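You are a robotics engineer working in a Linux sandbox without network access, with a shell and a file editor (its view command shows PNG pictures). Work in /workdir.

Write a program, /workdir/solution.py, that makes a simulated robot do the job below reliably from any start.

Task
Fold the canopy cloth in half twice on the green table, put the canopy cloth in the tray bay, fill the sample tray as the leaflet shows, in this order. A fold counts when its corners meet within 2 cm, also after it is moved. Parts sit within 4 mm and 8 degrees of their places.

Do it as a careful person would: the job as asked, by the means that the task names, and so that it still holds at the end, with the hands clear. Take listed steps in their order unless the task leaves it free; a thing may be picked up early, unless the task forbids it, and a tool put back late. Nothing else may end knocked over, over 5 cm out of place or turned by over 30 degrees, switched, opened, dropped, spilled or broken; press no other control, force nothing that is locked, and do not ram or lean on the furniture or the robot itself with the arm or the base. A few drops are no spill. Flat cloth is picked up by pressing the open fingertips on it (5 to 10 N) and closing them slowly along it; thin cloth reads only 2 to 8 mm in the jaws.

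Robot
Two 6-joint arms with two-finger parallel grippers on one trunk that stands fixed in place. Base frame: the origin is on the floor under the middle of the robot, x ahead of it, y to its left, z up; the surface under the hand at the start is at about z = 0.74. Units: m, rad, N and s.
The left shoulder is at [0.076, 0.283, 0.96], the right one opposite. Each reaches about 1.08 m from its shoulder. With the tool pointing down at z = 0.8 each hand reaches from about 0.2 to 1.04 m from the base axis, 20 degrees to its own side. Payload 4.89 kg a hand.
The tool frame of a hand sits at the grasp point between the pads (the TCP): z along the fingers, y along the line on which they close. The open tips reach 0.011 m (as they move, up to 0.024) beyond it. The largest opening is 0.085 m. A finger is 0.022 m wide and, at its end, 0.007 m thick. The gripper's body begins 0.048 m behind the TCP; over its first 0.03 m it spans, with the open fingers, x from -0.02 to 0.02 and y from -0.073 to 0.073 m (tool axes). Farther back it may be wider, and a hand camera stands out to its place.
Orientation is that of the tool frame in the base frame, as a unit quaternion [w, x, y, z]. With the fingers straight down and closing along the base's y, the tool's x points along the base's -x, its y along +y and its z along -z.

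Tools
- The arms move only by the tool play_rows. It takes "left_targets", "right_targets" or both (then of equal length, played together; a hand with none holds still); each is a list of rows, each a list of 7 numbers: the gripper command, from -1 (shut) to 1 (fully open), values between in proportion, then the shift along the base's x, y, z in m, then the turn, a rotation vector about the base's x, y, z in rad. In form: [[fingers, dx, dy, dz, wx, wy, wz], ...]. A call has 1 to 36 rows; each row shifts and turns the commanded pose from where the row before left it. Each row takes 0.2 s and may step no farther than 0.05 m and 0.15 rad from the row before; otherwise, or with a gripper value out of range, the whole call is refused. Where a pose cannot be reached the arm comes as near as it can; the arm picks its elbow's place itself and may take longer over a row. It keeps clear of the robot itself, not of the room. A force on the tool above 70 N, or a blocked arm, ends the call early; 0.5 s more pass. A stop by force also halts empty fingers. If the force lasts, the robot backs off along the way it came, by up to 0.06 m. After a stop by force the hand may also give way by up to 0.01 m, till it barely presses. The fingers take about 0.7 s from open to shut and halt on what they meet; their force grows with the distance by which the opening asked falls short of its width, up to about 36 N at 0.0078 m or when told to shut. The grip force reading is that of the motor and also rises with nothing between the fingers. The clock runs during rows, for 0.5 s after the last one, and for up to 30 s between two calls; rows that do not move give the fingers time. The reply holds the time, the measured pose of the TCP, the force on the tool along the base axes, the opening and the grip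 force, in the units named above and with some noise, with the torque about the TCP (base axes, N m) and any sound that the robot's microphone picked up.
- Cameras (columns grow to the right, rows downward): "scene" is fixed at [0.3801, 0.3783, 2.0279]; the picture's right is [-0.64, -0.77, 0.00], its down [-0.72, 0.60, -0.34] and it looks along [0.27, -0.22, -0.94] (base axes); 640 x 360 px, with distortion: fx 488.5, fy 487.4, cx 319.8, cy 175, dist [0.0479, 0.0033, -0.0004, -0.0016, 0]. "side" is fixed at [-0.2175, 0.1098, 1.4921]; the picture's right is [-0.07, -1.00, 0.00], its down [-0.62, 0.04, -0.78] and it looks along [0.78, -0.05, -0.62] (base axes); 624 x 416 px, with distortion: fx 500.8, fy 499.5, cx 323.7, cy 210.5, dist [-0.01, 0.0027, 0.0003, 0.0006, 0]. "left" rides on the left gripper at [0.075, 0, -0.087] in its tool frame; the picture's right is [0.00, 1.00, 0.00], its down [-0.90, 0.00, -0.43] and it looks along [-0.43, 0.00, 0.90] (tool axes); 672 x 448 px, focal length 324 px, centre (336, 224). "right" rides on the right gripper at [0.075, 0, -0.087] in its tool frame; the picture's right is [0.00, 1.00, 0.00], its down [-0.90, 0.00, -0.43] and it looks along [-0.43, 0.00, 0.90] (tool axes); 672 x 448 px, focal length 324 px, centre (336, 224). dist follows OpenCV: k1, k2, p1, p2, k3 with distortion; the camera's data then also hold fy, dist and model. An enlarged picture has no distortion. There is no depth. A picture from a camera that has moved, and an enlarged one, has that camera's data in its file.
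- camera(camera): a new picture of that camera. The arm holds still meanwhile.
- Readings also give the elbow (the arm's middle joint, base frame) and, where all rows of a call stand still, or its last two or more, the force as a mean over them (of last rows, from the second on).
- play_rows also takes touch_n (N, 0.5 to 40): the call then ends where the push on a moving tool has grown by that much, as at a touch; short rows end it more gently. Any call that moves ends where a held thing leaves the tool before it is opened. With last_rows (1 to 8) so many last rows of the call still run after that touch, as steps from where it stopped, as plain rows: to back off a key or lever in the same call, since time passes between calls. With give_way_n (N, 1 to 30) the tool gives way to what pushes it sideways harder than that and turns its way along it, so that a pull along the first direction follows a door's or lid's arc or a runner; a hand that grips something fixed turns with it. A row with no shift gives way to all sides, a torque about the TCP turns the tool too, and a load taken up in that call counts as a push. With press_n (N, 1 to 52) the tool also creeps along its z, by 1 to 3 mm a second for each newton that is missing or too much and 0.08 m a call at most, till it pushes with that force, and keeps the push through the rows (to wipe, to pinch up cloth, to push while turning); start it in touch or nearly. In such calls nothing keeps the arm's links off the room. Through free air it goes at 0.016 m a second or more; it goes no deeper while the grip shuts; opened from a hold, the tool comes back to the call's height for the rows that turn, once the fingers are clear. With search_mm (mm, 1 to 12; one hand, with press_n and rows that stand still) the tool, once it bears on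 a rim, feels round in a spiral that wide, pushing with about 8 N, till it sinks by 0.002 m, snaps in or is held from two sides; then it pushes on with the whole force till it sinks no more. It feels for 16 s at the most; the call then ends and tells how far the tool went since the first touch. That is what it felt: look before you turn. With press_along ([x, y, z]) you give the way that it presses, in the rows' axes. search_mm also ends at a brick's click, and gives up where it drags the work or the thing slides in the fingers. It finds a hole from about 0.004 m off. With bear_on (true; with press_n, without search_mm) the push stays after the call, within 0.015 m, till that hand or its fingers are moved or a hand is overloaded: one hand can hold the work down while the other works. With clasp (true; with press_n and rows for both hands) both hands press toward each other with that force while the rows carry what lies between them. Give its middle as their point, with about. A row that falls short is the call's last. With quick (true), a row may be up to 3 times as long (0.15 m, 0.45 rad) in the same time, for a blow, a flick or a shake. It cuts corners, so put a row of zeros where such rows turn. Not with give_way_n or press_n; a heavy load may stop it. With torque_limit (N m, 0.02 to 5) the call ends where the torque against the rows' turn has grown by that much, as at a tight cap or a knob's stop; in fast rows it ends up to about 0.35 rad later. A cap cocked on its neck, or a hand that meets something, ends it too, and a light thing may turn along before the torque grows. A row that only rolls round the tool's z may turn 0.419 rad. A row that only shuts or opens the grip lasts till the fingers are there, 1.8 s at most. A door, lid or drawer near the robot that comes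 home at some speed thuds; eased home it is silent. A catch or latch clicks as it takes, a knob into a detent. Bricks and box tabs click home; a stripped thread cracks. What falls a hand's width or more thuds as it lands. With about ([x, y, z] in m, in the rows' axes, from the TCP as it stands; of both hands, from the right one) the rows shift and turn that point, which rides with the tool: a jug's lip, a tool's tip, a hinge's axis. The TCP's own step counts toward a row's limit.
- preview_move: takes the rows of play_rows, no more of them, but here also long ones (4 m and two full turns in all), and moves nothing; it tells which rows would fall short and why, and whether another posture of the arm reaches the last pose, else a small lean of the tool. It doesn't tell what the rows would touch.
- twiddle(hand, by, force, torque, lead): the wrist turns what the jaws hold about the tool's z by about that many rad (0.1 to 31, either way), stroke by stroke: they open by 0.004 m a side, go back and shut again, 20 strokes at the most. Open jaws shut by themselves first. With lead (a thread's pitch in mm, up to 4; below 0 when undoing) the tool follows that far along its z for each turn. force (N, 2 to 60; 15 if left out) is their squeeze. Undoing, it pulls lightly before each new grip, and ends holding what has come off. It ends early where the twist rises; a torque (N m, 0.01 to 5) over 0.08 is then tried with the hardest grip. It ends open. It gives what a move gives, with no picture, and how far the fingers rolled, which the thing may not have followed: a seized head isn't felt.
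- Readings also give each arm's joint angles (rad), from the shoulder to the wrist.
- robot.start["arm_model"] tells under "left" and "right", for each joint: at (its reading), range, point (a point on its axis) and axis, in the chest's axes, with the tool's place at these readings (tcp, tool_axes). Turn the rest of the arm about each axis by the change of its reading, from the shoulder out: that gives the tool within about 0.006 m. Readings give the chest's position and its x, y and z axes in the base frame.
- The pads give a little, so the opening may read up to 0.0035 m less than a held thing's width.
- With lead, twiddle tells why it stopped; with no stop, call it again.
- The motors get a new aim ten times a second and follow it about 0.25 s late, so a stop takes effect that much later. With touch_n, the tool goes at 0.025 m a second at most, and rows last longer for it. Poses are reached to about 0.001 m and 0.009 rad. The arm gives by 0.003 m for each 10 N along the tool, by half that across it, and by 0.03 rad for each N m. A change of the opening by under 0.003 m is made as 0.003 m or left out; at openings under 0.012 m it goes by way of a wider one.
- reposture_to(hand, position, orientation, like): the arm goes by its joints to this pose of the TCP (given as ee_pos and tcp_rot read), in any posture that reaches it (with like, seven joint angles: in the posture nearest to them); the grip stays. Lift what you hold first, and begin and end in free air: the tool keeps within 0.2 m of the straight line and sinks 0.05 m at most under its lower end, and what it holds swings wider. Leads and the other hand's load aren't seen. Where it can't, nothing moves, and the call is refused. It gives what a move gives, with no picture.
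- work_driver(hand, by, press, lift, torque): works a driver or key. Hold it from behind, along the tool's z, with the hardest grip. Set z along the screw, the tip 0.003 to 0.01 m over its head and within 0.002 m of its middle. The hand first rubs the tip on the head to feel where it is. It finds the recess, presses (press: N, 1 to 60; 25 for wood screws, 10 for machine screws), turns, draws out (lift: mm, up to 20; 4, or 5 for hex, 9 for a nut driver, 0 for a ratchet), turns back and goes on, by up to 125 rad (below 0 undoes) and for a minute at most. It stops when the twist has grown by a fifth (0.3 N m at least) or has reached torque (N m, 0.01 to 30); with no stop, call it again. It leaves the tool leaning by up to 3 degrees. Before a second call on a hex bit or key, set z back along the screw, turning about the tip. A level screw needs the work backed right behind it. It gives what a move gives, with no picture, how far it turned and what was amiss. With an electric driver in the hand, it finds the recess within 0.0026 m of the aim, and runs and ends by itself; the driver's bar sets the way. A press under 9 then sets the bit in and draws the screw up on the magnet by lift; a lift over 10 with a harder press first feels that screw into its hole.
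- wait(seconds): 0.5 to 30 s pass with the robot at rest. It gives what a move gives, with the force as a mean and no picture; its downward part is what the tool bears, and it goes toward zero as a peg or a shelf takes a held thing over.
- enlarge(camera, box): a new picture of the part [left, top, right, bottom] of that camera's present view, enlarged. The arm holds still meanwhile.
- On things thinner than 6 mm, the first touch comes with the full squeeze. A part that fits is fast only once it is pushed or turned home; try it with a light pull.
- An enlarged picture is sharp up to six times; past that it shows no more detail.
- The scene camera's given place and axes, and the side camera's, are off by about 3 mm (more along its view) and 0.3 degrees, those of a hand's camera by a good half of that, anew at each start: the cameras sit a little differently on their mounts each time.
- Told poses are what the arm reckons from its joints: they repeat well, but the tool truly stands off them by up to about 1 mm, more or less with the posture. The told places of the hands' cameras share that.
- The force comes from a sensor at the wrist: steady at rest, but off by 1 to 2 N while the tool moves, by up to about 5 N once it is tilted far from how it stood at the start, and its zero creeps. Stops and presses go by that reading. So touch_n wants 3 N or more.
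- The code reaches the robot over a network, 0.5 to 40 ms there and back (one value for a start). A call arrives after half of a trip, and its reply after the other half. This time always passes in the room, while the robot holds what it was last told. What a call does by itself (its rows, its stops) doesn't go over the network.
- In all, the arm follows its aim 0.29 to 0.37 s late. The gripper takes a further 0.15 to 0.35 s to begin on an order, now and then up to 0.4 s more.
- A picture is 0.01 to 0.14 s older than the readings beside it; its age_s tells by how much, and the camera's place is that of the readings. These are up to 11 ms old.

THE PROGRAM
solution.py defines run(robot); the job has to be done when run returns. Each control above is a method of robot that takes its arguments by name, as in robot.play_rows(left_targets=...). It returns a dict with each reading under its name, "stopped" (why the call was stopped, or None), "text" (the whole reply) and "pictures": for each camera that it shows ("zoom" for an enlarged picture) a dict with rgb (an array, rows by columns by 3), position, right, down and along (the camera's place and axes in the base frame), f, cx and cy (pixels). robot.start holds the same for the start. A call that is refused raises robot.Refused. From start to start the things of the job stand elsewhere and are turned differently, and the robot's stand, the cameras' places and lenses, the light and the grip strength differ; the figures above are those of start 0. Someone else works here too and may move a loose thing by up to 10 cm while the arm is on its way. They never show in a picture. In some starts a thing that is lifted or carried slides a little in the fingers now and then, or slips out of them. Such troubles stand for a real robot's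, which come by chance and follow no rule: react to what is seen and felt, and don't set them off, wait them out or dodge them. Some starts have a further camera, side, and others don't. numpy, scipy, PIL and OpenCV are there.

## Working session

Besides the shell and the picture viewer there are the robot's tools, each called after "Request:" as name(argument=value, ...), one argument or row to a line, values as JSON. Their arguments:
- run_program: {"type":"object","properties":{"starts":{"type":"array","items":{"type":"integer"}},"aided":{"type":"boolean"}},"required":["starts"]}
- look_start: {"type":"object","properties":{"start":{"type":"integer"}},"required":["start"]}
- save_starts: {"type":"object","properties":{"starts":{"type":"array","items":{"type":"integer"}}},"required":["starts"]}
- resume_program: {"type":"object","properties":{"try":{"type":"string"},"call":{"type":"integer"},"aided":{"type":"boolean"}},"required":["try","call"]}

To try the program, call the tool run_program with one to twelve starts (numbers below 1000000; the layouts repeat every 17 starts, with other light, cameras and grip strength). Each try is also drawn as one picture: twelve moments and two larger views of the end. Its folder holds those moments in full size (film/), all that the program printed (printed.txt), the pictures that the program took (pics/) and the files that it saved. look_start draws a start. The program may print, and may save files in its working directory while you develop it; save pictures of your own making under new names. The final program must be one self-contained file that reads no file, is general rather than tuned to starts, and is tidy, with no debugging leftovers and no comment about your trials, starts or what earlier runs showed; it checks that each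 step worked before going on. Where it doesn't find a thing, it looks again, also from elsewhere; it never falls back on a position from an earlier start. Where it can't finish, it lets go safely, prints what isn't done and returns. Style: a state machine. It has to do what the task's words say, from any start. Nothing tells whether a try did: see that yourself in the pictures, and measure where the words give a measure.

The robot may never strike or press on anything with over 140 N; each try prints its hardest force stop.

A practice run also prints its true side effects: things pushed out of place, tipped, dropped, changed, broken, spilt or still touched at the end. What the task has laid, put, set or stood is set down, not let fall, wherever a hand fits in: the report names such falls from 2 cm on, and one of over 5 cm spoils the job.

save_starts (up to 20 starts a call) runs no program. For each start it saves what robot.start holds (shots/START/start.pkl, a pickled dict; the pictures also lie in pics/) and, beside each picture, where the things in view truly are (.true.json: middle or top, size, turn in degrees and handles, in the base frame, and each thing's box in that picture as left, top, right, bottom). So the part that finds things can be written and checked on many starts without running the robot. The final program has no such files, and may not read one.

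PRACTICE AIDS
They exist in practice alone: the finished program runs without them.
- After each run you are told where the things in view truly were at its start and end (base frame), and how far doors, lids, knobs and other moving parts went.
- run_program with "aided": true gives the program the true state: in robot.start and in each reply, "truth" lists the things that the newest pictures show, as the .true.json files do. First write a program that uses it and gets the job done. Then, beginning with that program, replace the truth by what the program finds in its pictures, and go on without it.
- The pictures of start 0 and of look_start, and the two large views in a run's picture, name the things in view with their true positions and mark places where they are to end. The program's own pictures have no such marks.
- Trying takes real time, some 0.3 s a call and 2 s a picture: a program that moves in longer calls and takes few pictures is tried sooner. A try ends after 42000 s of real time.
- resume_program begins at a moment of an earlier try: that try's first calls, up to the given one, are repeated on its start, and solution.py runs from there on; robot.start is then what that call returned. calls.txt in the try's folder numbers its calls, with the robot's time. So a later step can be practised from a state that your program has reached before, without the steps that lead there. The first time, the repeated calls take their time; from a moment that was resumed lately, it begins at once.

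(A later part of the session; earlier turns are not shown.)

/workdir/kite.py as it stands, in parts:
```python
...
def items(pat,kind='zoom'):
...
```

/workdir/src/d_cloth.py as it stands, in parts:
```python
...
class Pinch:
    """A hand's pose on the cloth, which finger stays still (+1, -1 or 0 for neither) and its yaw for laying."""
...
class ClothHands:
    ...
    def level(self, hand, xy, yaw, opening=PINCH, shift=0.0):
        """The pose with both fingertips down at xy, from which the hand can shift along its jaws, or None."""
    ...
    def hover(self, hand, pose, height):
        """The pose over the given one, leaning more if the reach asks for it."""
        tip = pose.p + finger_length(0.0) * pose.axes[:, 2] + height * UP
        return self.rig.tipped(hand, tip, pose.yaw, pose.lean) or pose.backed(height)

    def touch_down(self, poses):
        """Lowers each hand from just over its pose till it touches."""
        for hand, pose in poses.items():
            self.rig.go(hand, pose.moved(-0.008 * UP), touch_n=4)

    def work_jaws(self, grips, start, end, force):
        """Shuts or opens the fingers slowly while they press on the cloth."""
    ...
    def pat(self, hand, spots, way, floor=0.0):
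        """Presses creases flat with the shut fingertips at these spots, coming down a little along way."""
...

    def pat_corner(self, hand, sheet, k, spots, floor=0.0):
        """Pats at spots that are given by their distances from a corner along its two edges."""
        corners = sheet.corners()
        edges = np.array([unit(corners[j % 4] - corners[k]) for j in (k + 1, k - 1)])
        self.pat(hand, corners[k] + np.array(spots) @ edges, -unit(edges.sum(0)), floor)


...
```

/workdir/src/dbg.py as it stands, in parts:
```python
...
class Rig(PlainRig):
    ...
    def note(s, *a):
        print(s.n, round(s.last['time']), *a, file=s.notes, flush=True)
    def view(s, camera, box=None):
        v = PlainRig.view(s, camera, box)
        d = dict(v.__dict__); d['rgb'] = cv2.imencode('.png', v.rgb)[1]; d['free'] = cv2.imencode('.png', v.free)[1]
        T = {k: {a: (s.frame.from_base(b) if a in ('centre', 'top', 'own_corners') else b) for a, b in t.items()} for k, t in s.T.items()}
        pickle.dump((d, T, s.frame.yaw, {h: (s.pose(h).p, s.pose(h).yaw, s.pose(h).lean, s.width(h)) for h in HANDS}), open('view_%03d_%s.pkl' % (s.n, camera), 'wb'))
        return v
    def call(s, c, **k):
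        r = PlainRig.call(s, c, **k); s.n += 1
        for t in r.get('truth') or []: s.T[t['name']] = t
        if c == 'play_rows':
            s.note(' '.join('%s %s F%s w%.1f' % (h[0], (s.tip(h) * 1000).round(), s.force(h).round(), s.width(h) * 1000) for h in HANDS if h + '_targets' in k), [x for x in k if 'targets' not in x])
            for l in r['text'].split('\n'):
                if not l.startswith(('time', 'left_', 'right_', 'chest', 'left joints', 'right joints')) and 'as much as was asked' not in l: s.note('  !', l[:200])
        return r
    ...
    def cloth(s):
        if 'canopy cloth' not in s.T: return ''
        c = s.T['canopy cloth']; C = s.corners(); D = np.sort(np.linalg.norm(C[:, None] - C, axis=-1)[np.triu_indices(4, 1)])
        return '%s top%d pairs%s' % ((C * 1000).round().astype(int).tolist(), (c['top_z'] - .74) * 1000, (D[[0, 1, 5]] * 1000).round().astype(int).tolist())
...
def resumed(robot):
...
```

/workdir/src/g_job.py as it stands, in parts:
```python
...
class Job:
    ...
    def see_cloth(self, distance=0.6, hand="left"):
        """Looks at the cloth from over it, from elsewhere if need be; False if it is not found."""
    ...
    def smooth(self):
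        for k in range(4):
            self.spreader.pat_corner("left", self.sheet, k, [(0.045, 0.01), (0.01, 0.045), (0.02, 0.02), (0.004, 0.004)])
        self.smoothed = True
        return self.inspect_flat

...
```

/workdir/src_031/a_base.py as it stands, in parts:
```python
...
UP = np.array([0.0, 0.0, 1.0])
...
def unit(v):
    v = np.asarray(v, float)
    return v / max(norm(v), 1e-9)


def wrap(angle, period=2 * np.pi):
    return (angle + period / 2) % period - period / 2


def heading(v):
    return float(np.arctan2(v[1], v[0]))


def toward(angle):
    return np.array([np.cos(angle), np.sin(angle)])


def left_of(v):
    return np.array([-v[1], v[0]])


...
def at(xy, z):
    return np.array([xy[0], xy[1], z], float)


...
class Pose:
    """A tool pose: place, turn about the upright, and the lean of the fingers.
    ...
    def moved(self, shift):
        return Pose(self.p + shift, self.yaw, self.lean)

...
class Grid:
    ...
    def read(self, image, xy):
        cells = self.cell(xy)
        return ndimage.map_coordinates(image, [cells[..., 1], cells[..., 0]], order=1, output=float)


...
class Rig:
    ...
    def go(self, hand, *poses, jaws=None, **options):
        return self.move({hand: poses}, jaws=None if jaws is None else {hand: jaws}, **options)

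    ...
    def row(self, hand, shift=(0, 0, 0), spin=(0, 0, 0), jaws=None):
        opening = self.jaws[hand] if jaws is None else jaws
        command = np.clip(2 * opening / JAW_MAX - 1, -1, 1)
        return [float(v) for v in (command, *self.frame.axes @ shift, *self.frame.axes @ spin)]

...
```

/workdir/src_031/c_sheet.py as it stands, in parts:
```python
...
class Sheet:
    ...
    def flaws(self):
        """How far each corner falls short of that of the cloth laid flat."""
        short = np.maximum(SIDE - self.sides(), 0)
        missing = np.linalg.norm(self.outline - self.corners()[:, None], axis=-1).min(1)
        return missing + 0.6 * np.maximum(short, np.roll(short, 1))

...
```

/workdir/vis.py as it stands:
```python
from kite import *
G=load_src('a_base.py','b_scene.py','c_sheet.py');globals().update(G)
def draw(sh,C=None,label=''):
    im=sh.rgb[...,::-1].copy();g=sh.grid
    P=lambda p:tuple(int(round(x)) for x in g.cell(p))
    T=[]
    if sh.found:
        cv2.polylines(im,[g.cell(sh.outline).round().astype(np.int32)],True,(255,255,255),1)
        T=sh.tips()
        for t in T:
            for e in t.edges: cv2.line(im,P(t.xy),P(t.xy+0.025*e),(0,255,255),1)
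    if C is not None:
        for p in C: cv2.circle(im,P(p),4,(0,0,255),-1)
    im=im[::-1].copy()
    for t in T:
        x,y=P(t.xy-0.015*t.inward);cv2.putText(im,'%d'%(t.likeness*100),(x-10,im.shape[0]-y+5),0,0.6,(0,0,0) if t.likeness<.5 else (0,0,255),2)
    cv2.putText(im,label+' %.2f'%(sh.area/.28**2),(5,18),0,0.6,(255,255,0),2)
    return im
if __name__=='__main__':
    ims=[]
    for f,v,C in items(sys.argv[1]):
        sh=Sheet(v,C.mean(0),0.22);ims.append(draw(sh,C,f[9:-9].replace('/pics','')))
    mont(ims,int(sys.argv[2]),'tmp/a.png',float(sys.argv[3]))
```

```bash
cd /workdir; cat src/g_job.py; cat src/x_exp.py
```

```text
# ---------------------------------------------------------------- the job

class Job:
    """The state machine: each state does one step, checks it and returns the next state."""

    OVERVIEW = (121, 0, 551, 287)

    def __init__(self, robot):
        self.rig = Rig(robot)
        self.tray = Tray()
        self.spreader = Spreader(self.rig, self.tray)
        self.folder = Folder(self.rig, self.tray)
        self.scooper = Scooper(self.rig, self.tray)
        self.filler = Filler(self.rig, self.tray)
        self.part = self.move = None
        self.sheet = self.at_edge = None
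        self.turn = 0.0
        self.cloth_place = np.array([-0.06, -0.13])
        self.smoothed, self.tray_seen = False, True
        self.tries = collections.Counter()
        self.undone = []

    def run(self):
        state = self.find_work_place
        while state:
            state = state()

    def spent(self, step, most):
        """Counts a try at this step; True once there have been too many."""
        self.tries[step] += 1
        return self.tries[step] > most

    def give_up(self, reason):
        self.undone.append(reason)
        return self.finish

    # -- the work place

    def find_work_place(self):
        rig = self.rig
        views = [View(rig.robot.start["pictures"]["scene"], rig.frame)]
        frame = find_table(views)
        if frame is None:
            rig.move({hand: [rig.pose(hand).moved(0.15 * UP)] for hand in HANDS})
            frame = find_table([rig.view(camera) for camera in rig.robot.start["pictures"]])
        if frame is None:
            self.undone.append("the green table was not found")
            return None
        rig.frame = frame
        rig.blocks["table"] = Block((0, 0), TABLE, 0.0)
        rig.blocks["parts"] = Block((0.475, 0.0), (0.26, 0.66), 0.08)
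        rig.move({hand: [rig.pose(hand).moved(max(0.32 - rig.pose(hand).p[2], 0) * UP)] for hand in HANDS})
        return self.find_tray

    def find_tray(self):
        rig = self.rig
        for target in ((0.1, -0.08), (0.25, -0.12), (-0.1, -0.1)):
            rig.make_way("left", rig.facing("left", at(target, 0), 0.62, np.pi / 2), JAW_MAX)
            error = table_error(rig.view("left"))
            if error:
                rig.frame = Frame(rig.frame.to_base(error.origin), rig.frame.yaw + error.yaw)
            view = rig.view("left")
            leaflet = Leaflet.search(view)
            if leaflet and self.tray.search(view):
                rig.blocks["leaflet"] = leaflet
                return self.calibrate
        return self.give_up("the sample tray and its leaflet were not found")

    def calibrate(self):
        """Finds how each hand's camera sits on its mount, from pictures of the sockets from several sides."""
        rig = self.rig
        for hand in HANDS:
            target, views = self.tray.place([0.0, -0.085], PLATE), []
            for turn, distance in ((-1.2, 0.42), (-1.2, 0.24), (0.0, 0.24), (1.2, 0.24)):
                rig.make_way(hand, rig.facing(hand, target, distance, rig.bearing(hand, target) + turn), JAW_MAX)
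                views.append(rig.view(hand))
            rig.mounts[hand] = self.tray.calibrate(views)
        rig.blocks["tray"] = self.tray.block()
        return self.inspect_flat

    # -- the cloth

    def see_cloth(self, distance=0.6, hand="left"):
        """Looks at the cloth from over it, from elsewhere if need be; False if it is not found."""
        rig = self.rig
        places = [self.cloth_place, (-0.05, -0.15), (0.2, -0.1), (-0.3, -0.1)]
        for _ in range(6):
            if not places:
                break
            place = places.pop(0)
            rig.make_way(hand, rig.facing(hand, at(place, 0), distance, np.pi / 2), JAW_MAX)
            self.sheet = Sheet(rig.view(hand, self.OVERVIEW), place, 0.28, self.tray)
            if self.sheet.found:
                self.cloth_place = self.sheet.middle
                if self.sheet.whole or norm(self.sheet.middle - place) < 0.01 and distance >= 0.6:
                    return True
                places.insert(0, self.sheet.middle)
            distance = 0.6
        return self.sheet.found

    def inspect_flat(self):
        if not self.see_cloth():
            return self.give_up("the cloth was not found")
        if self.sheet.area < 0.84 * SIDE ** 2:
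            return self.spread
        if self.sheet.flaws().max() < 0.025 and not self.smoothed:
            return self.smooth
        allowed = 0.01 + 0.0012 * self.tries["near miss"]
        if self.sheet.flaws().max() <= allowed and self.folder.grips(self.sheet):
            return self.fold_once
        self.tries["near miss"] += self.spreader.laid
        return self.spread

    def spread(self):
        place = None if self.spent("spread", 20) else self.spreader.advance(self.sheet)
        if place is None:
            return self.give_up("the cloth could not be spread out")
        self.smoothed = not self.spreader.laid
        self.cloth_place = place
        return self.inspect_flat

    def smooth(self):
        for k in range(4):
            self.spreader.pat_corner("left", self.sheet, k, [(0.045, 0.01), (0.01, 0.045), (0.02, 0.02), (0.004, 0.004)])
        self.smoothed = True
        return self.inspect_flat

    def fold_once(self):
        if self.spent("fold", 8):
            return self.give_up("the cloth could not be folded")
        self.smoothed = False
        if not self.folder.fold(self.sheet):
            return self.inspect_flat
        self.spreader.forget()
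        self.cloth_place = np.array([self.folder.right_edge() - 0.14, -0.21])
        return self.inspect_strip

    def inspect_strip(self):
        if not self.see_cloth(0.45) or not self.sheet.measures(SIDE, SIDE / 2, 0.018):
            return self.inspect_flat
        self.scooper.choose_place(self.scooper.fold_place(), self.sheet.sides()[[0, 2]].mean())
        self.turn, self.at_edge = -np.pi / 2, self.fold_again
        return self.bring_to_edge

    def bring_to_edge(self):
        if self.spent("edge", 16) or not self.scooper.swing(self.sheet, self.turn):
            return self.give_up("the cloth could not be brought to the table's edge")
        self.cloth_place = self.scooper.goal()
        return self.inspect_edge

    def inspect_edge(self):
        if not self.see_cloth(0.2 + 1.07 * self.scooper.depth):
            return self.inspect_flat
        if norm(self.sheet.middle - self.scooper.goal()) < 0.04:
            self.turn = 0.0
        return self.at_edge if self.scooper.in_place(self.sheet) else self.bring_to_edge

    def fold_again(self):
        if self.spent("fold", 8):
            return self.give_up("the cloth could not be folded a second time")
        if not self.scooper.fold(self.sheet):
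            return self.inspect_edge
        self.cloth_place = np.array([self.scooper.x, -0.26])
        return self.inspect_packet

    def inspect_packet(self):
        if not self.see_cloth(0.35):
            return self.inspect_flat
        if self.sheet.measures(SIDE / 2, SIDE, 0.025):
            return self.inspect_edge
        if not self.sheet.measures(SIDE / 2, SIDE / 2, 0.03):
            return self.inspect_flat
        self.scooper.choose_place(0.0, self.sheet.sides()[[1, 3]].mean())
        self.turn, self.at_edge = np.pi, self.stow
        return self.bring_to_edge

    def stow(self):
        if self.spent("stow", 4):
            return self.give_up("the cloth could not be put in the bay")
        if not self.scooper.stow(self.sheet):
            return self.inspect_edge
        self.cloth_place = self.tray.place(BAY)[:2]
        return self.inspect_bay

    def inspect_bay(self):
        if not self.see_cloth(0.35, self.scooper.carrier()) or not inside(self.tray.frame.from_base(at(self.sheet.middle, 0)), BAY_SIZE, BAY):
            return self.inspect_flat
        return self.survey

    # -- the parts

    def survey(self):
        """Finds the loose parts; after the first time it looks over the tray and the rest of the table too."""
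        rig, filler, again = self.rig, self.filler, self.spent("survey", 1)
        rig.make_way("right", rig.pose("right"))
        views = filler.survey([(0.45, 0.14), (0.45, -0.08), (0.45, -0.29)])
        if again:
            views += filler.survey([(0.2, -0.25), (0.2, -0.05), (-0.03, -0.17)])
            any(filler.see_tray(view, afresh=True) for view in views[3:])
        find_parts(filler.parts, views, self.tray, [rig.blocks["leaflet"]])
        filler.note_places()
        return self.next_part

    def next_part(self):
        part = self.part = next((part for part in self.filler.parts if not part.seated), None)
        if part is None:
            return self.finish
        if self.spent(part.name, 10):
            return self.give_up(f"the {part.name} and the parts after it are not in the tray")
        if part.foot is None:
            return self.survey
        return self.examine_part if part.doubtful else self.sight_part

    def lose_track(self):
        self.part.doubtful = True
        return self.survey

    def sight_part(self):
        filler, part = self.filler, self.part
        self.move = filler.planner.move(part)
        for _ in range(2):
            seen_from = self.move
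            if seen_from is None or not filler.sight(part, seen_from.start):
                return self.lose_track
            if filler.crowded(part) and not self.spent(f"crowded {part.name}", 1):
                return self.survey
            self.move = filler.planner.move(part)
            if self.move and abs(wrap(self.move.start.yaw - seen_from.start.yaw)) < 0.3:
                break
        return self.pick_part

    def examine_part(self):
        filler, part, spot = self.filler, self.part, self.part.middle()
        if not filler.examine(part):
            part.not_at.append(spot)
            return self.lose_track
        part.doubtful = False
        if filler.is_home(part):
            return self.count_part
        self.move = filler.planner.move(part)
        return self.pick_part

    def pick_part(self):
        if self.move is None:
            return self.lose_track
        if self.filler.pick(self.part, self.move.start):
            return self.carry_part
        return self.release_part

    def carry_part(self):
        if self.filler.carry(self.part, self.move):
            return self.seat_part if self.move.seats else self.set_part_down
        if self.filler.holds(self.move.end) and not self.spent(f"stopped {self.part.name}", 2):
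            return self.carry_part
        return self.release_part

    def release_part(self):
        self.filler.release(self.move.start)
        return self.lose_track

    def set_part_down(self):
        self.part.doubtful = not self.part.upright()
        self.filler.lower(self.move)
        self.filler.let_go(self.move.end)
        self.part.take_pose(self.move.goal)
        return self.next_part if self.tray_seen else self.survey

    def seat_part(self):
        filler, part, move, before = self.filler, self.part, self.move, self.tray.frame
        part.foot = move.goal.foot + self.rig.pose("right").p - move.end.on(move.goal).p
        self.tray_seen = filler.see_tray(self.rig.view("right")) or self.spent(f"tray for {part.name}", 1)
        end = move.end._replace(yaw=move.end.yaw + wrap(self.tray.frame.yaw - before.yaw))
        self.move = move._replace(end=end, goal=filler.planner.home(part))
        if self.tray_seen and filler.insert(self.move):
            filler.let_go(end)
            return self.check_seat
        aside = filler.holds(end) and filler.planner.aside(part, self.move)
        self.move = aside or self.move
        return self.carry_part if aside else self.release_part

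    def check_seat(self):
        filler, part = self.filler, self.part
        part.take_pose(self.move.goal)
        shown = filler.sight(part, self.move.end)
        filler.see_tray(filler.wide)
        if shown and filler.is_home(part):
            return self.count_part
        part.doubtful = True
        return self.next_part

    def count_part(self):
        self.part.seated = True
        self.tray.open.discard(self.part.socket)
        self.filler.note_places()
        return self.next_part

    def finish(self):
        rig = self.rig
        rig.move({hand: [rig.rest(hand)] for hand in HANDS})
        for reason in self.undone:
            print("Not done:", reason)


def run(robot):
    Job(robot).run()
def run(robot):
    J = resumed(robot); rig = J.rig; J.tries['near miss'] = 20
    J.run(J.inspect_flat, stop=('bring_to_edge', 'spread'))
```

```bash
cd /workdir; cat nn.sh; grep -n "!" runs/031_start217/notes.txt | head -20; grep -n "!" runs/031_start210/notes.txt | head; grep -c . runs/031_start217/notes.txt; tail -50 runs/031_start217/notes.txt | cut -c1-190
```

```text
#!/bin/bash
# nn.sh run start from to : condensed notes
awk -v a=${3:-0} -v b=${4:-9999} '$1>=a && $1<=b' runs/$1_start$2/notes.txt | grep -v "  ! $" | grep -v STATE | cut -c1-${5:-170}
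20:24 42   ! right hand out of reach, approached as far as the arm can: row 18 (row 18: the arm would meet the other arm; short by 0.005 m and 0.0 rad)
22:25 43   ! left hand out of reach, approached as far as the arm can: row 1 (row 1: the arm would meet the other arm; short by 0.013 m and 0.0 rad)
23:25 43   ! right hand out of reach, approached as far as the arm can: row 1 (row 1: the arm would meet the other arm; short by 0.007 m and 0.0 rad)
25:26 44   ! left hand out of reach, approached as far as the arm can: row 1 (row 1: the arm would meet the other arm; short by 0.012 m and 0.0 rad)
27:27 44   ! right hand out of reach, approached as far as the arm can: row 1 (row 1: the arm would meet the other arm; short by 0.012 m and 0.0 rad)
29:28 45   ! left hand out of reach, approached as far as the arm can: row 1 (row 1: the arm would meet the robot's body; short by 0.0 m and 0.0 rad)
31:29 47   ! right hand out of reach, approached as far as the arm can: row 2 (row 2: the arm would meet the robot's body; short by 0.003 m and 0.0 rad)
41:36 64   ! right hand out of reach, approached as far as the arm can: row 17 (row 17: the arm would meet the other arm; short by 0.018 m and 0.017 rad)
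43:37 64   ! right hand out of reach, approached as far as the arm can: row 1 (row 1: the arm would meet the other arm; short by 0.007 m and 0.0 rad)
46:39 74   ! right hand out of reach, approached as far as the arm can: row 3 (row 3: the arm would meet the other arm; short by 0.014 m and 0.0 rad)
48:40 76   ! left hand out of reach, approached as far as the arm can: row 2 (row 2: the arm would meet the robot's body; short by 0.002 m and 0.0 rad)
50:41 77   ! right hand out of reach, approached as far as the arm can: row 2 (row 2: the arm would meet the robot's body; short by 0.003 m and 0.0 rad)
60:48 94   ! right hand out of reach, approached as far as the arm can: row 17 (row 17: the arm would meet the other arm; short by 0.028 m and 0.035 rad)
62:49 95   ! stops so far: 1
63:49 95   ! stopped in row 2 (left hand): the arm was blocked (arm near the other arm); the commanded pose is now the measured one
65:50 96   ! left hand out of reach, approached as far as the arm can: row 1 (row 1: the arm would meet the other arm; short by 0.011 m and 0.0 rad)
66:50 96   ! stops so far: 1
68:51 103   ! stops so far: 1
70:52 105   ! stops so far: 1
72:53 108   ! stops so far: 1
25:29 50   ! right hand out of reach, approached as far as the arm can: row 7 (row 7: the arm would meet the robot's body; short by 0.002 m and 0.0 rad)
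40:41 74   ! right hand out of reach, approached as far as the arm can: row 5 (row 5: the arm would meet the robot's body; short by 0.001 m and 0.0 rad)
53:51 95   ! left hand out of reach, approached as far as the arm can: row 3 (row 3: the arm would meet the other arm; short by 0.039 m and 0.0 rad)
54:51 95   ! right hand out of reach, approached as far as the arm can: row 3 (row 3: the arm would meet the other arm; short by 0.029 m and 0.017 rad)
56:52 96   ! left hand out of reach, approached as far as the arm can: row 1 (row 1: the arm would meet the other arm; short by 0.011 m and 0.0 rad)
58:53 97   ! right hand out of reach, approached as far as the arm can: row 1 (row 1: the arm would meet the other arm; short by 0.011 m and 0.0 rad)
60:54 98   ! left hand out of reach, approached as far as the arm can: row 1 (row 1: the arm would meet the robot's body; short by 0.0 m and 0.0 rad)
62:55 99   ! right hand out of reach, approached as far as the arm can: row 2 (row 2: the arm would meet the robot's body; short by 0.003 m and 0.0 rad)
77:67 128   ! right hand out of reach, approached as far as the arm can: row 5 (row 5: the arm would meet the robot's body; short by 0.001 m and 0.0 rad)
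513:456 998   ! stopped in row 4 (left hand): the held thing left the tool; the commanded pose is now the measured one
268
122 256 l [-142. -265.    1.] F[-1. -0.  1.] w35.6 ['touch_n']
122 256   ! stops so far: 1
123 257 r [-23. -35.   6.] F[-0.  0.  2.] w36.1 ['touch_n']
123 257   ! stops so far: 1
124 260 l [-147. -247.    2.] F[-0. -2.  6.] w1.5 ['press_n', 'press_along']
124 260   ! stops so far: 1
125 263 r [-38. -45.   6.] F[1. 1. 6.] w2.4 ['press_n', 'press_along']
125 263   ! stops so far: 1
126 264 l [-147. -248.   18.] F[-1. -0. -1.] w1.5 r [-39. -45.  22.] F[0. 0. 0.] w2.4 []
126 264   ! stops so far: 1
127 266 l [-147. -248.  159.] F[-1. -0. -1.] w1.5 r [-38. -45. 162.] F[-0. -1. -0.] w2.4 []
127 266   ! stops so far: 1
128 270 l [-210. -262.  319.] F[-0.  0. -0.] w1.5 r [  11. -262.  320.] F[-0.  1.  0.] w2.4 []
128 270   ! stops so far: 1
129 275 l [-321. -262.  319.] F[ 2. -1. -1.] w1.5 ['touch_n']
129 275   ! stops so far: 1
130 279 l [-316. -102.   18.] F[ 3. -0. -0.] w1.5 r [  11. -102.   19.] F[-3.  0.  1.] w2.4 []
130 279   ! stops so far: 1
131 281 l [-316. -102.    2.] F[ 2. -0.  1.] w1.5 ['touch_n']
131 281   ! stops so far: 1
132 282 r [  10. -102.    7.] F[-3. -0.  1.] w2.4 ['touch_n']
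132 282   ! stops so far: 1
133 285 l [-339. -102.    2.] F[ 1. -1. -0.] w46.9 ['press_n', 'press_along']
133 285   ! stops so far: 1
134 287 l [-368. -102.    1.] F[ 9. -1.  2.] w48.0 ['press_n', 'press_along']
134 287   ! stops so far: 1
135 288 l [-368. -102.    1.] F[ 8. -2.  7.] w48.4 ['press_n', 'press_along', 'bear_on']
135 288   ! stops so far: 1
136 291 r [  32. -103.    5.] F[-9. -0.  0.] w47.5 ['press_n', 'press_along']
136 291   ! stops so far: 1
137 294 r [  57. -104.    2.] F[-22.   0.   1.] w49.9 ['press_n', 'press_along']
137 294   ! stops so far: 1
138 295 l [-369. -103.  116.] F[ 6. -1. -1.] w46.9 r [  64. -103.  119.] F[-7. -0. -0.] w47.3 []
138 295   ! stops so far: 1
138 295 STATE inspect_flat 
139 299 r [ 575. -399.  302.] F[-0. -0. -0.] w46.4 []
139 299   ! stops so far: 1
140 302 l [ -74. -217.  489.] F[-1. -1. -1.] w85.1 []
140 302   ! stops so far: 1
142 303 l [ -54. -207.  489.] F[-1. -0. -0.] w85.1 []
142 303   ! stops so far: 1
144 305 l [ 148. -242.  469.] F[-1. -0. -1.] w85.1 []
144 305   ! stops so far: 1
146 308 l [ 317. -336.  462.] F[-1.  1. -0.] w85.1 []
146 308   ! stops so far: 1
147 308 SNAP spread-inspect_flat [[391, -115, 0], [294, -226, 43], [402, -256, 1], [470, -192, 20]] top76 pairs[95, 112, 181] area0.43 sides [144. 204. 220. 180.] flaws [ 91. 113.  51.  95.]
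147 308 STATE spread 
147 308 STATE finish 
148 313 l [-493. -428.  311.] F[-0. -0. -0.] w85.1 r [ 573. -398.  302.] F[-1. -0.  0.] w46.4 []
148 313   ! stops so far: 1
```

```bash
cd /workdir; cat flat.py; cat snaps.py; cat fake2.py
```

```text
# flat.py RUNGLOB : last flat snap, strip, packet, bay per run
from snaps import *
ims=[]
for run in sorted(glob.glob('runs/'+sys.argv[1])):
    fs=sorted(glob.glob(run+'/snap_*.pkl'))
    k=[i for i,f in enumerate(fs) if 'fold_once-' in f]
    if not k or len(sys.argv)>3 and run.split('start')[-1] not in sys.argv[3].split(','): continue
    for f in [fs[k[-1]-1],fs[k[-1]]]+[f for f in fs if 'fold_again-' in f][-1:]+[f for f in fs if 'stow-' in f][-1:]:
        sh,C=load(f);im=sh.rgb[...,::-1].copy()
        im=np.clip(im*1.5,0,255).astype(np.uint8)
        for p in C: cv2.circle(im,tuple(int(round(x)) for x in sh.grid.cell(p)),2,(0,0,255),-1)
        c=sh.grid.cell(sh.middle).astype(int);r=170 if sh.area>.03 else 100
        im=cv2.resize(im[max(c[1]-r,0):c[1]+r,max(c[0]-r,0):c[0]+r][::-1],(400,400),interpolation=cv2.INTER_CUBIC)
        cv2.putText(im,run.split('start')[-1],(5,18),0,0.6,(255,255,0),2);ims.append(im)
mont(ims,4,'tmp/a.png',float(sys.argv[2]))
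from vis import *
def load(f):
    d,C=pickle.load(open(f,'rb'));sh=Sheet.__new__(Sheet);sh.__dict__=d;g=Grid.__new__(Grid);g.__dict__=d['grid'];sh.grid=g;sh.stripes=sh.stripes.astype(np.float32)
    return sh,C
if __name__=='__main__':
    os.system('rm -f tmp/a.png')
    cols=int(sys.argv[3]);ims=[]
    for run in sorted(glob.glob('runs/'+sys.argv[1])):
        fs=sorted(f for t in sys.argv[2].split(',') for f in glob.glob(run+'/snap_*'+t+'*.pkl'))
        if len(sys.argv)>5: fs=eval('fs['+sys.argv[5]+']')
        for f in fs:
            sh,C=load(f);im=draw(sh,C,run.split('start')[-1]+' '+f.split('snap_')[-1][:-4]);ims.append(cv2.resize(im,(500,500)))
        while len(ims)%cols and len(sys.argv)<=6: ims.append(np.zeros((500,500,3),np.uint8))
    mont(ims,cols,'tmp/a.png',float(sys.argv[4]))
# dry run with a rendered flat scene: python3 fake2.py START...
from fake import *
g={};exec(compile(open('/workdir/solution.py').read(),'solution.py','exec'),g)
os.chdir('/workdir/tmp')
for n in map(int,sys.argv[1:]):
    F=g['Frame'](*table(n));TF=g['Frame']([.225,-.118,0],0);box=[None]
    def render(d):
        v=g['View'](d,F);u=np.stack(np.meshgrid(np.arange(672),np.arange(448)),-1);ins=g['inside'];P=v.ground(u);im=np.zeros((448,672,3),np.uint8)+70
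        im[ins(P,(1.2,.68))]=(110,150,105);im[ins(P,(.42,.3),(.11,.26))]=220
        Q=TF.from_base(v.ground(u,.018));im[ins(Q,(.212,.37))]=(60,63,72);im[ins(Q,(.2,.182),(0,-.0875))]=130
        for c,r in g['SOCKETS']: im[np.linalg.norm(Q[...,:2]-c,axis=-1)<r]=50
        now=getattr(J,'now','')
        sc=J.scooper
        c,sz={'inspect_strip':((-.05,-.21),(.28,.14)),'inspect_edge':(sc.goal(),(.14,sc.depth)),'fold_again':(sc.goal(),(.14,sc.depth)),'stow':(sc.goal(),(.14,sc.depth)),'inspect_packet':((sc.x,-.26),(.14,.14)),'inspect_bay':((.225,-.026),(.14,.14))}.get(now,((-.05,-.17),(.28,.28) if J.tries['spread']>1 else (.2,.26)))
        m=ins(P,sz,c)
        if sz[0]==.28 and sz[1]==.28 and not J.smoothed and now=='inspect_flat': m&=np.abs(P[...,:2]-c).sum(-1)<.255
        im[m]=(35,50,120);return cv2.GaussianBlur(im,(0,0),.7)
    fk=Fake(n,render);fk.st['left_width']=fk.st['right_width']=.085
    old=fk.play_rows
    def pr(**k):
        r=old(**k)
        for h in ('left','right'):
            fk.st[h+'_width']=r[h+'_width']=max(r[h+'_width'],.004)
            if h+'_targets' in k:
                J.rig.last=r;p=J.rig.pose(h)
                if J.rig.frame.yaw and not J.rig.reaches(h,p): print('   unreachable',J.now,h,p.p,np.array(J.rig.posture(h,p)[:3]))
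        if J.rig.frame.yaw:
            a=J.rig.apart({h:J.rig.pose(h) for h in ('left','right')})
            if a<.19: print('   apart',J.now,round(a,3),J.rig.tip('left').round(2))
        return r
    fk.play_rows=pr
    J=g['DJob'](fk);J.rig.T={};print('start',n);J.run(stop=('survey',));print(round(fk.st['time']),'s',J.rig.n,'calls',{k:(b.centre-b.half).round(2).tolist() for k,b in J.rig.blocks.items() if k in('leaflet 0','tray')})
```

```bash
cd /workdir; python3 - <<'E'
import re
p='src/d_cloth.py';s=open(p).read()
s=s.replace('''    def pat_corner(self, hand, sheet, k, spots, floor=0.0):
        """Pats at spots that are given by their distances from a corner along its two edges."""
        corners = sheet.corners()
        edges = np.array([unit(corners[j % 4] - corners[k]) for j in (k + 1, k - 1)])
        self.pat(hand, corners[k] + np.array(spots) @ edges, -unit(edges.sum(0)), floor)
''','''    def brush(self, hand, xy, way, length):
        """Opens what is turned over: one fingertip holds the cloth at xy, the other brushes out along way, just over it."""
        rig, bearing = self.rig, self.rig.bearing(hand, at(xy, 0))
        yaw = bearing + wrap(heading(way) + np.pi / 2 - bearing, np.pi)
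        steady = -np.sign(way @ left_of(toward(yaw)))
        pose = self.level(hand, xy, yaw, 0.0, -steady * length / 2)
        if pose:
            pose = Pose(pose.p, yaw, pose.lean + 0.04 * way)
            rig.go(hand, self.hover(hand, pose, 0.07), pose.moved(0.012 * UP), jaws=0.0)
            self.touch_down({hand: pose})
            self.work_jaws({hand: Pinch(pose, steady)}, 0.0, length, 5)
            rig.go(hand, self.hover(hand, rig.pose(hand), 0.05))

    def smooth_corner(self, hand, sheet, k):
        corners, flaw = sheet.corners(), sheet.flaws()[k]
        edges = np.array([unit(corners[j % 4] - corners[k]) for j in (k + 1, k - 1)])
        way, length = -unit(edges.sum(0)), float(np.clip(2 * flaw + 0.025, 0.055, 0.075))
        self.brush(hand, corners[k] - length * way, way, length)
        self.pat(hand, corners[k] + np.array([(0.045, 0.01), (0.01, 0.045), (0.02, 0.02), (0.004, 0.004)]) @ edges, way)
''')
open(p,'w').write(s)
p='src/g_job.py';s=open(p).read()
s=s.replace('''            self.spreader.pat_corner("left", self.sheet, k, [(0.045, 0.01), (0.01, 0.045), (0.02, 0.02), (0.004, 0.004)])
''','''            self.spreader.smooth_corner("left", self.sheet, k)
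''')
open(p,'w').write(s)
E
cat > src/x_exp.py <<'E'
def run(robot):
    J = resumed(robot); rig = J.rig; J.hist = []; J.before = J.now = 'a'
    J.see_cloth()
    r = rig.call('preview_move', left_targets=[rig.row('left', [0.1, 0, -0.2]), rig.row('left', [0.1, 0, 0])], right_targets=[rig.row('right', rig.pose('left').p + [0.15, 0, -0.2] - rig.pose('right').p), rig.row('right')])
    print({k: v for k, v in r.items() if k != 'pictures'})
    r = rig.call('preview_move', left_targets=[rig.row('left', [0.1, 0, -0.2])])
    print(r['text'])
    S = J.spreader; brush = S.brush
    def spy(*a):
        rig.note('BEFORE', rig.cloth()); brush(*a); rig.view('left'); rig.note('BRUSHED', rig.cloth())
    S.brush = spy
    J.smooth(); J.now = 'b'; J.see_cloth()
    J.tries['near miss'] = 20
    J.run(J.fold_once, stop=('bring_to_edge', 'spread'))
E
./build.sh a_base.py b_scene.py c_sheet.py d_cloth.py e_parts.py f_fill.py g_job.py dbg.py x_exp.py
```

```text
(no output)
```

Request:
resume_program(
  try="031_start215",
  call=129,
  aided=true,
)

```text
start 215: the program ran to its end; ended at 418 s after 83 calls; force stops 0; side effects: none; picture: runs/036_start215/film.png
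truly, at the start (base frame, m): canopy cloth middle [0.814, 0.281, 0.756], its own corners [[0.703, 0.323, 0.755], [0.779, 0.283, 0.741], [0.927, 0.242, 0.741], [0.862, 0.366, 0.741]], 29% lying open; green table top [0.94, 0.16, 0.74], turned -90.0 degrees; tray bay top [0.914, -0.065, 0.745], turned -90.0 degrees; red sample handle middle [0.827, -0.284, 0.779], turned -22.0 degrees; black sample handle middle [0.846, -0.395, 0.779], turned -105.0 degrees; blue sample handle middle [1.041, -0.317, 0.779], turned 147.0 degrees; yellow sample handle middle [0.737, -0.295, 0.779], turned 110.0 degrees; black sample runner middle [0.651, -0.222, 0.762], turned -122.0 degrees; white sample runner middle [0.69, -0.395, 0.762], turned -133.0 degrees; brown sample knob middle [0.743, -0.212, 0.759], turned 147.0 degrees; pink sample knob middle [0.763, -0.362, 0.759], turned 59.0 degrees; brown sample ferrule middle [1.084, -0.158, 0.767], turned 42.0 degrees; gold sample ferrule middle [0.89, -0.323, 0.767], turned 150.0 degrees; silver sample finial middle [0.972, -0.262, 0.755], turned 139.0 degrees; teal sample finial middle [0.947, -0.322, 0.755], turned -58.0 degrees
truly, at the end (base frame, m): canopy cloth middle [0.734, 0.208, 0.743], its own corners [[0.793, 0.351, 0.743], [0.801, 0.069, 0.74], [0.8, 0.074, 0.755], [0.8, 0.35, 0.741]], 50% lying open; green table top [0.94, 0.16, 0.74], turned -90.0 degrees; tray bay top [0.914, -0.065, 0.745], turned -90.0 degrees; red sample handle middle [0.827, -0.284, 0.779], turned -22.0 degrees; black sample handle middle [0.846, -0.395, 0.779], turned -105.0 degrees; blue sample handle middle [1.041, -0.317, 0.779], turned 147.0 degrees; yellow sample handle middle [0.737, -0.295, 0.779], turned 110.0 degrees; black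 sample runner middle [0.651, -0.222, 0.762], turned -122.0 degrees; white sample runner middle [0.69, -0.395, 0.762], turned -133.0 degrees; brown sample knob middle [0.743, -0.212, 0.759], turned 147.0 degrees; pink sample knob middle [0.763, -0.362, 0.759], turned 59.0 degrees; brown sample ferrule middle [1.084, -0.158, 0.767], turned 42.0 degrees; gold sample ferrule middle [0.89, -0.323, 0.767], turned 150.0 degrees; silver sample finial middle [0.972, -0.262, 0.755], turned 139.0 degrees; teal sample finial middle [0.947, -0.322, 0.755], turned -58.0 degrees; sample tray middle [0.822, -0.065, 0.752], turned -90.0 degrees
ould fall short': 'row 1, 2 (row 1: the arm would meet the other arm; short by 0.028 m and 0.0 rad; another posture of the arm reaches the last pose)', 'truth': [{'name': 'canopy cloth', 'centre': [0.768, 0.24, 0.742], 'corners': [[0.903, 0.101, 0.749], [0.913, 0.377, 0.741], [0.644, 0.386, 0.741], [0.633, 0.114, 0.747]], 'top_z': 0.752, 'own_corners': [[0.644, 0.386, 0.741], [0.636, 0.124, 0.752], [0.903, 0.101, 0.749], [0.913, 0.377, 0.741]], 'lies_open': 0.94}, {'name': 'green table', 'top': [0.94, 0.16, 0.74], 'size': [1.18, 0.66], 'yaw': -90.0}, {'name': 'tray bay', 'top': [0.914, -0.065, 0.745], 'size': [0.2, 0.174], 'yaw': -90.0}, {'name': 'red sample handle', 'centre': [0.827, -0.284, 0.779], 'size': [0.042, 0.04, 0.078], 'yaw': -22.0, 'tilt': 0, 'foot_top_z': [0.74, 0.818]}, {'name': 'black sample handle', 'centre': [0.846, -0.395, 0.779], 'size': [0.042, 0.04, 0.078], 'yaw': -105.0, 'tilt': 0, 'foot_top_z': [0.74, 0.818]}, {'name': 'blue sample handle', 'centre': [1.041, -0.317, 0.779], 'size': [0.042, 0.04, 0.078], 'yaw': 147.0, 'tilt': 0, 'foot_top_z': [0.74, 0.818]}, {'name': 'yellow sample handle', 'centre': [0.737, -0.295, 0.779],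 'size': [0.042, 0.04, 0.078], 'yaw': 110.0, 'tilt': 0, 'foot_top_z': [0.74, 0.818]}, {'name': 'black sample runner', 'centre': [0.651, -0.222, 0.762], 'size': [0.03, 0.03, 0.045], 'yaw': -122.0, 'tilt': 0, 'foot_top_z': [0.74, 0.785]}, {'name': 'white sample runner', 'centre': [0.69, -0.395, 0.762], 'size': [0.03, 0.03, 0.045], 'yaw': -133.0, 'tilt': 0, 'foot_top_z': [0.74, 0.785]}, {'name': 'brown sample knob', 'centre': [0.743, -0.212, 0.759], 'size': [0.036, 0.036, 0.038], 'yaw': 147.0, 'tilt': 0, 'foot_top_z': [0.74, 0.778]}, {'name': 'pink sample knob', 'centre': [0.763, -0.362, 0.759], 'size': [0.036, 0.036, 0.038], 'yaw': 59.0, 'tilt': 0, 'foot_top_z': [0.74, 0.778]}, {'name': 'brown sample ferrule', 'centre': [1.084, -0.158, 0.767], 'size': [0.019, 0.019, 0.055], 'yaw': 42.0, 'tilt': 0, 'foot_top_z': [0.74, 0.795]}, {'name': 'gold sample ferrule', 'centre': [0.89, -0.323, 0.767], 'size': [0.019, 0.019, 0.055], 'yaw': 150.0, 'tilt': 0, 'foot_top_z': [0.74, 0.795]}, {'name': 'silver sample finial', 'centre': [0.972, -0.262, 0.755], 'size': [0.024, 0.024, 0.03], 'yaw': 139.0, 'tilt': 0, 'foot_top_z': [0.74, 0.77]}, {'name': 'teal sample finial', 'centre': [0.947, -0.322, 0.755], 'size': [0.024, 0.024, 0.03], 'yaw': -58.0, 'tilt': 0, 'foot_top_z': [0.74, 0.77]}]}
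every row is in reach
fold_once 0.50 [7,16,282]
```

```bash
cd /workdir; head -c 600 runs/036_start215/printed.txt; echo; grep -E "SNAP|BRUSHED|BEFORE|PINCHED" runs/036_start215/notes.txt | cut -c1-200; python3 snaps.py '036*' '' 3 0.9
```

```text
{'stopped': None, 'text': 'left hand would fall short: row 1, 2 (row 1: the arm would meet the other arm; short by 0.01 m and 0.0 rad; another posture of the arm reaches the last pose)\nright hand would fall short: row 1, 2 (row 1: the arm would meet the other arm; short by 0.028 m and 0.0 rad; another posture of the arm reaches the last pose)', 'left hand would fall short': 'row 1, 2 (row 1: the arm would meet the other arm; short by 0.01 m and 0.0 rad; another posture of the arm reaches the last pose)', 'right hand would fall short': 'row 1, 2 (row 1: the arm would meet the other arm; short 
3 282 SNAP a-a [[-226, -296, 1], [36, -304, 12], [59, -37, 9], [-217, -27, 1]] top12 pairs[262, 268, 385] area0.97 sides [269. 277. 284. 271.] flaws [12. 19.  9.  6.]
5 282 BEFORE [[-226, -296, 1], [36, -304, 12], [59, -37, 9], [-217, -27, 1]] top12 pairs[262, 268, 385]
10 290 BRUSHED [[-227, -303, 1], [36, -304, 12], [56, -37, 9], [-220, -31, 1]] top12 pairs[263, 268, 388]
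19 303 BEFORE [[-229, -304, 1], [36, -304, 12], [55, -38, 9], [-220, -32, 1]] top12 pairs[265, 267, 389]
24 313 BRUSHED [[-229, -304, 1], [43, -314, 14], [56, -38, 9], [-220, -32, 1]] top14 pairs[272, 272, 390]
33 326 BEFORE [[-229, -304, 1], [47, -315, 13], [56, -38, 9], [-220, -32, 1]] top13 pairs[272, 276, 390]
38 335 BRUSHED [[-229, -304, 1], [47, -315, 13], [55, -38, 9], [-220, -32, 1]] top13 pairs[272, 275, 389]
47 348 BEFORE [[-228, -304, 1], [48, -314, 13], [57, -36, 8], [-220, -32, 1]] top13 pairs[272, 276, 391]
52 357 BRUSHED [[-228, -304, 1], [48, -314, 13], [57, -36, 8], [-220, -33, 1]] top13 pairs[271, 276, 391]
63 373 SNAP a-b [[-229, -302, 1], [47, -314, 13], [57, -36, 8], [-219, -27, 1]] top13 pairs[275, 276, 391] area0.98 sides [269. 276. 286. 277.] flaws [10. 11.  9.  5.]
74 394 PINCHED [[-229, -287, 1], [48, -297, 13], [56, -46, 8], [-222, -41, 1]] top28 pairs[246, 251, 373]
81 416 SNAP fold_once-inspect_strip [[-191, -147, 3], [91, -139, 0], [86, -140, 15], [-190, -140, 1]] top15 pairs[7, 16, 282] area0.50 sides [279. 139. 280. 139.] flaws [86. 86. 88. 89.]
```

View /workdir/tmp/a.png

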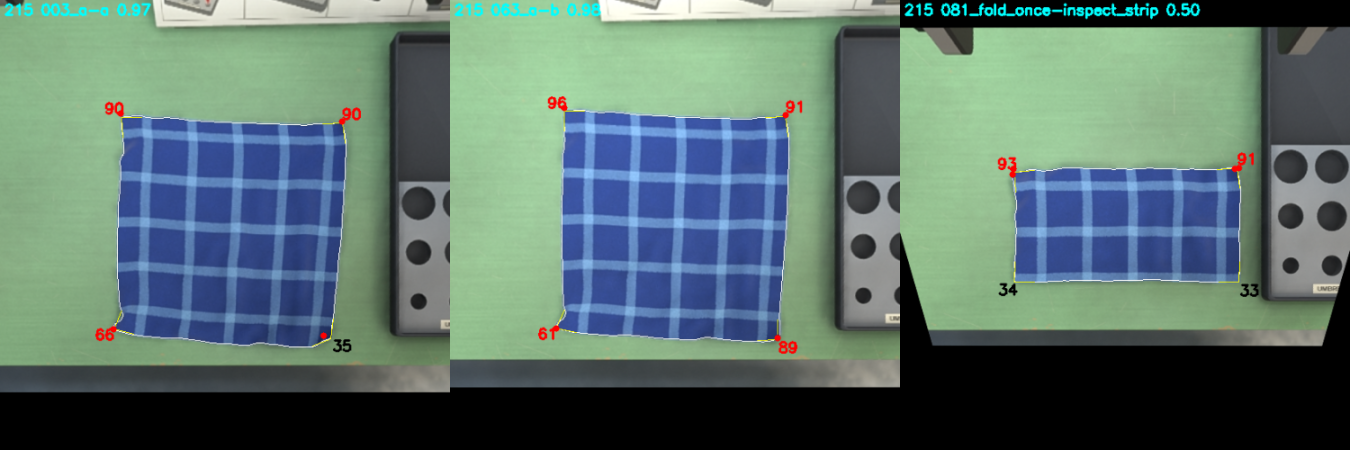

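```bash
cd /workdir; ls runs/031_start217 | grep -v -E "^(snap|view)"; sed -n 18,30p runs/031_start217/calls.txt | cut -c1-220; cat vis.py | head -30; cat fake.py | head -60; for r in runs/031_start*; do echo $r $(grep -c "other arm" $r/notes.txt) $(grep -c "robot's body" $r/notes.txt); done
```

```text
calls.txt
film
film.png
notes.txt
pics
printed.txt
solution.py
18 29.5 s play_rows
19 29.5 s camera
20 32.4 s play_rows
21 32.4 s camera
22 37.3 s play_rows
23 37.3 s enlarge
24 41.9 s play_rows
25 42.7 s play_rows
26 43.6 s play_rows
27 44.4 s play_rows
28 45.2 s play_rows
29 46.9 s play_rows
30 48.4 s play_rows
from kite import *
G=load_src('a_base.py','b_scene.py','c_sheet.py');globals().update(G)
def draw(sh,C=None,label=''):
    im=sh.rgb[...,::-1].copy();g=sh.grid
    P=lambda p:tuple(int(round(x)) for x in g.cell(p))
    T=[]
    if sh.found:
        cv2.polylines(im,[g.cell(sh.outline).round().astype(np.int32)],True,(255,255,255),1)
        T=sh.tips()
        for t in T:
            for e in t.edges: cv2.line(im,P(t.xy),P(t.xy+0.025*e),(0,255,255),1)
    if C is not None:
        for p in C: cv2.circle(im,P(p),4,(0,0,255),-1)
    im=im[::-1].copy()
    for t in T:
        x,y=P(t.xy-0.015*t.inward);cv2.putText(im,'%d'%(t.likeness*100),(x-10,im.shape[0]-y+5),0,0.6,(0,0,0) if t.likeness<.5 else (0,0,255),2)
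    cv2.putText(im,label+' %.2f'%(sh.area/.28**2),(5,18),0,0.6,(255,255,0),2)
    return im
if __name__=='__main__':
    ims=[]
    for f,v,C in items(sys.argv[1]):
        sh=Sheet(v,C.mean(0),0.22);ims.append(draw(sh,C,f[9:-9].replace('/pics','')))
    mont(ims,int(sys.argv[2]),'tmp/a.png',float(sys.argv[3]))
# kinematic stand-in for the robot: catches crashes before a real try
from dev import *
from scipy.spatial.transform import Rotation as R
class Refused(Exception): pass
class Fake:
    Refused=Refused
    def __init__(s,n,render):
        s.start=pickle.load(open(f'/workdir/shots/{n}/start.pkl','rb'));s.start['truth']=list(start_truth(n).values());s.st={k:v for k,v in s.start.items() if k not in('pictures','truth','arm_model')};s.render=render;s.st['text']=''
    def out(s,**k): return dict(s.st,stopped=None,**k)
    def play_rows(s,left_targets=None,right_targets=None,**k):
        for h,rows in (('left',left_targets),('right',right_targets)):
            if rows is None: continue
            assert 1<=len(rows)<=36
            p=np.array(s.st[h+'_ee_pos']);w,x,y,z=s.st[h+'_tcp_rot'];r=R.from_quat([x,y,z,w])
            for row in rows:
                assert k.get('quick') or np.linalg.norm(row[1:4])<=0.05 and np.linalg.norm(row[4:])<=0.15,row
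                f=0.4 if 'touch_n' in k else 1
                p=p+f*np.array(row[1:4]);r=R.from_rotvec(row[4:])*r;s.st[h+'_width']=max((row[0]+1)/2*0.085,0.002)
            x,y,z,w=r.as_quat();s.st[h+'_tcp_rot']=[w,x,y,z];s.st[h+'_ee_pos']=list(p)
        s.st['time']+=0.2*len(left_targets or right_targets)+0.5
        return s.out()
    def wait(s,seconds): return s.out()
    def shot(s,h,box=None):
        p=np.array(s.st[h+'_ee_pos']);w,x,y,z=s.st[h+'_tcp_rot'];r=R.from_quat([x,y,z,w])
        d=dict(position=p+r.apply([.075,0,-.087]),right=r.apply([0,1,0]),down=r.apply([-.902,0,-.431]),along=r.apply([-.431,0,.902]),f=324.,cx=336.,cy=224.)
        if box is not None:
            k=672/(box[2]-box[0]);d.update(f=324*k,cx=(336-box[0])*k,cy=(224-box[1])*k)
        d['rgb']=np.zeros((448,672,3),np.uint8);d['rgb']=s.render(d);return d
    def camera(s,camera):
        return s.out(pictures={camera:s.shot(camera) if camera in('left','right') else s.start['pictures'][camera]})
    def enlarge(s,camera,box): return s.out(pictures={'zoom':s.shot(camera,box) if camera in('left','right') else s.start['pictures'][camera]})
if __name__=='__main__':
    g={};exec(compile(open('/workdir/solution.py').read(),'solution.py','exec'),g)
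    import kite
    L=list(kite.items('007*'));os.chdir('/workdir/tmp')
    for n,i in zip(map(int,sys.argv[1:]),(1,4,9,14,0,3)):
        F=g['Frame'](*table(n));src=L[i][1]
        if os.environ.get('PIC'): f='/workdir/'+os.environ['PIC'];src=g['View'](pic(f),g['Frame'](*table(int(f.split('start')[1].split('/')[0]))))
        def render(d):
            v=g['View'](d,F);u=np.stack(np.meshgrid(np.arange(672),np.arange(448)),-1);P=v.ground(u)
            im=src.sample(P);im[im.sum(2)==0]=(110,140,105);return im
        print('start',n);g['run'](Fake(n,render))
runs/031_start204 0 0
runs/031_start205 0 0
runs/031_start206 0 0
runs/031_start207 0 0
runs/031_start208 0 0
runs/031_start209 0 0
runs/031_start210 4 5
runs/031_start213 0 0
runs/031_start215 0 0
runs/031_start216 0 0
runs/031_start217 15 6
runs/031_start219 0 0
```

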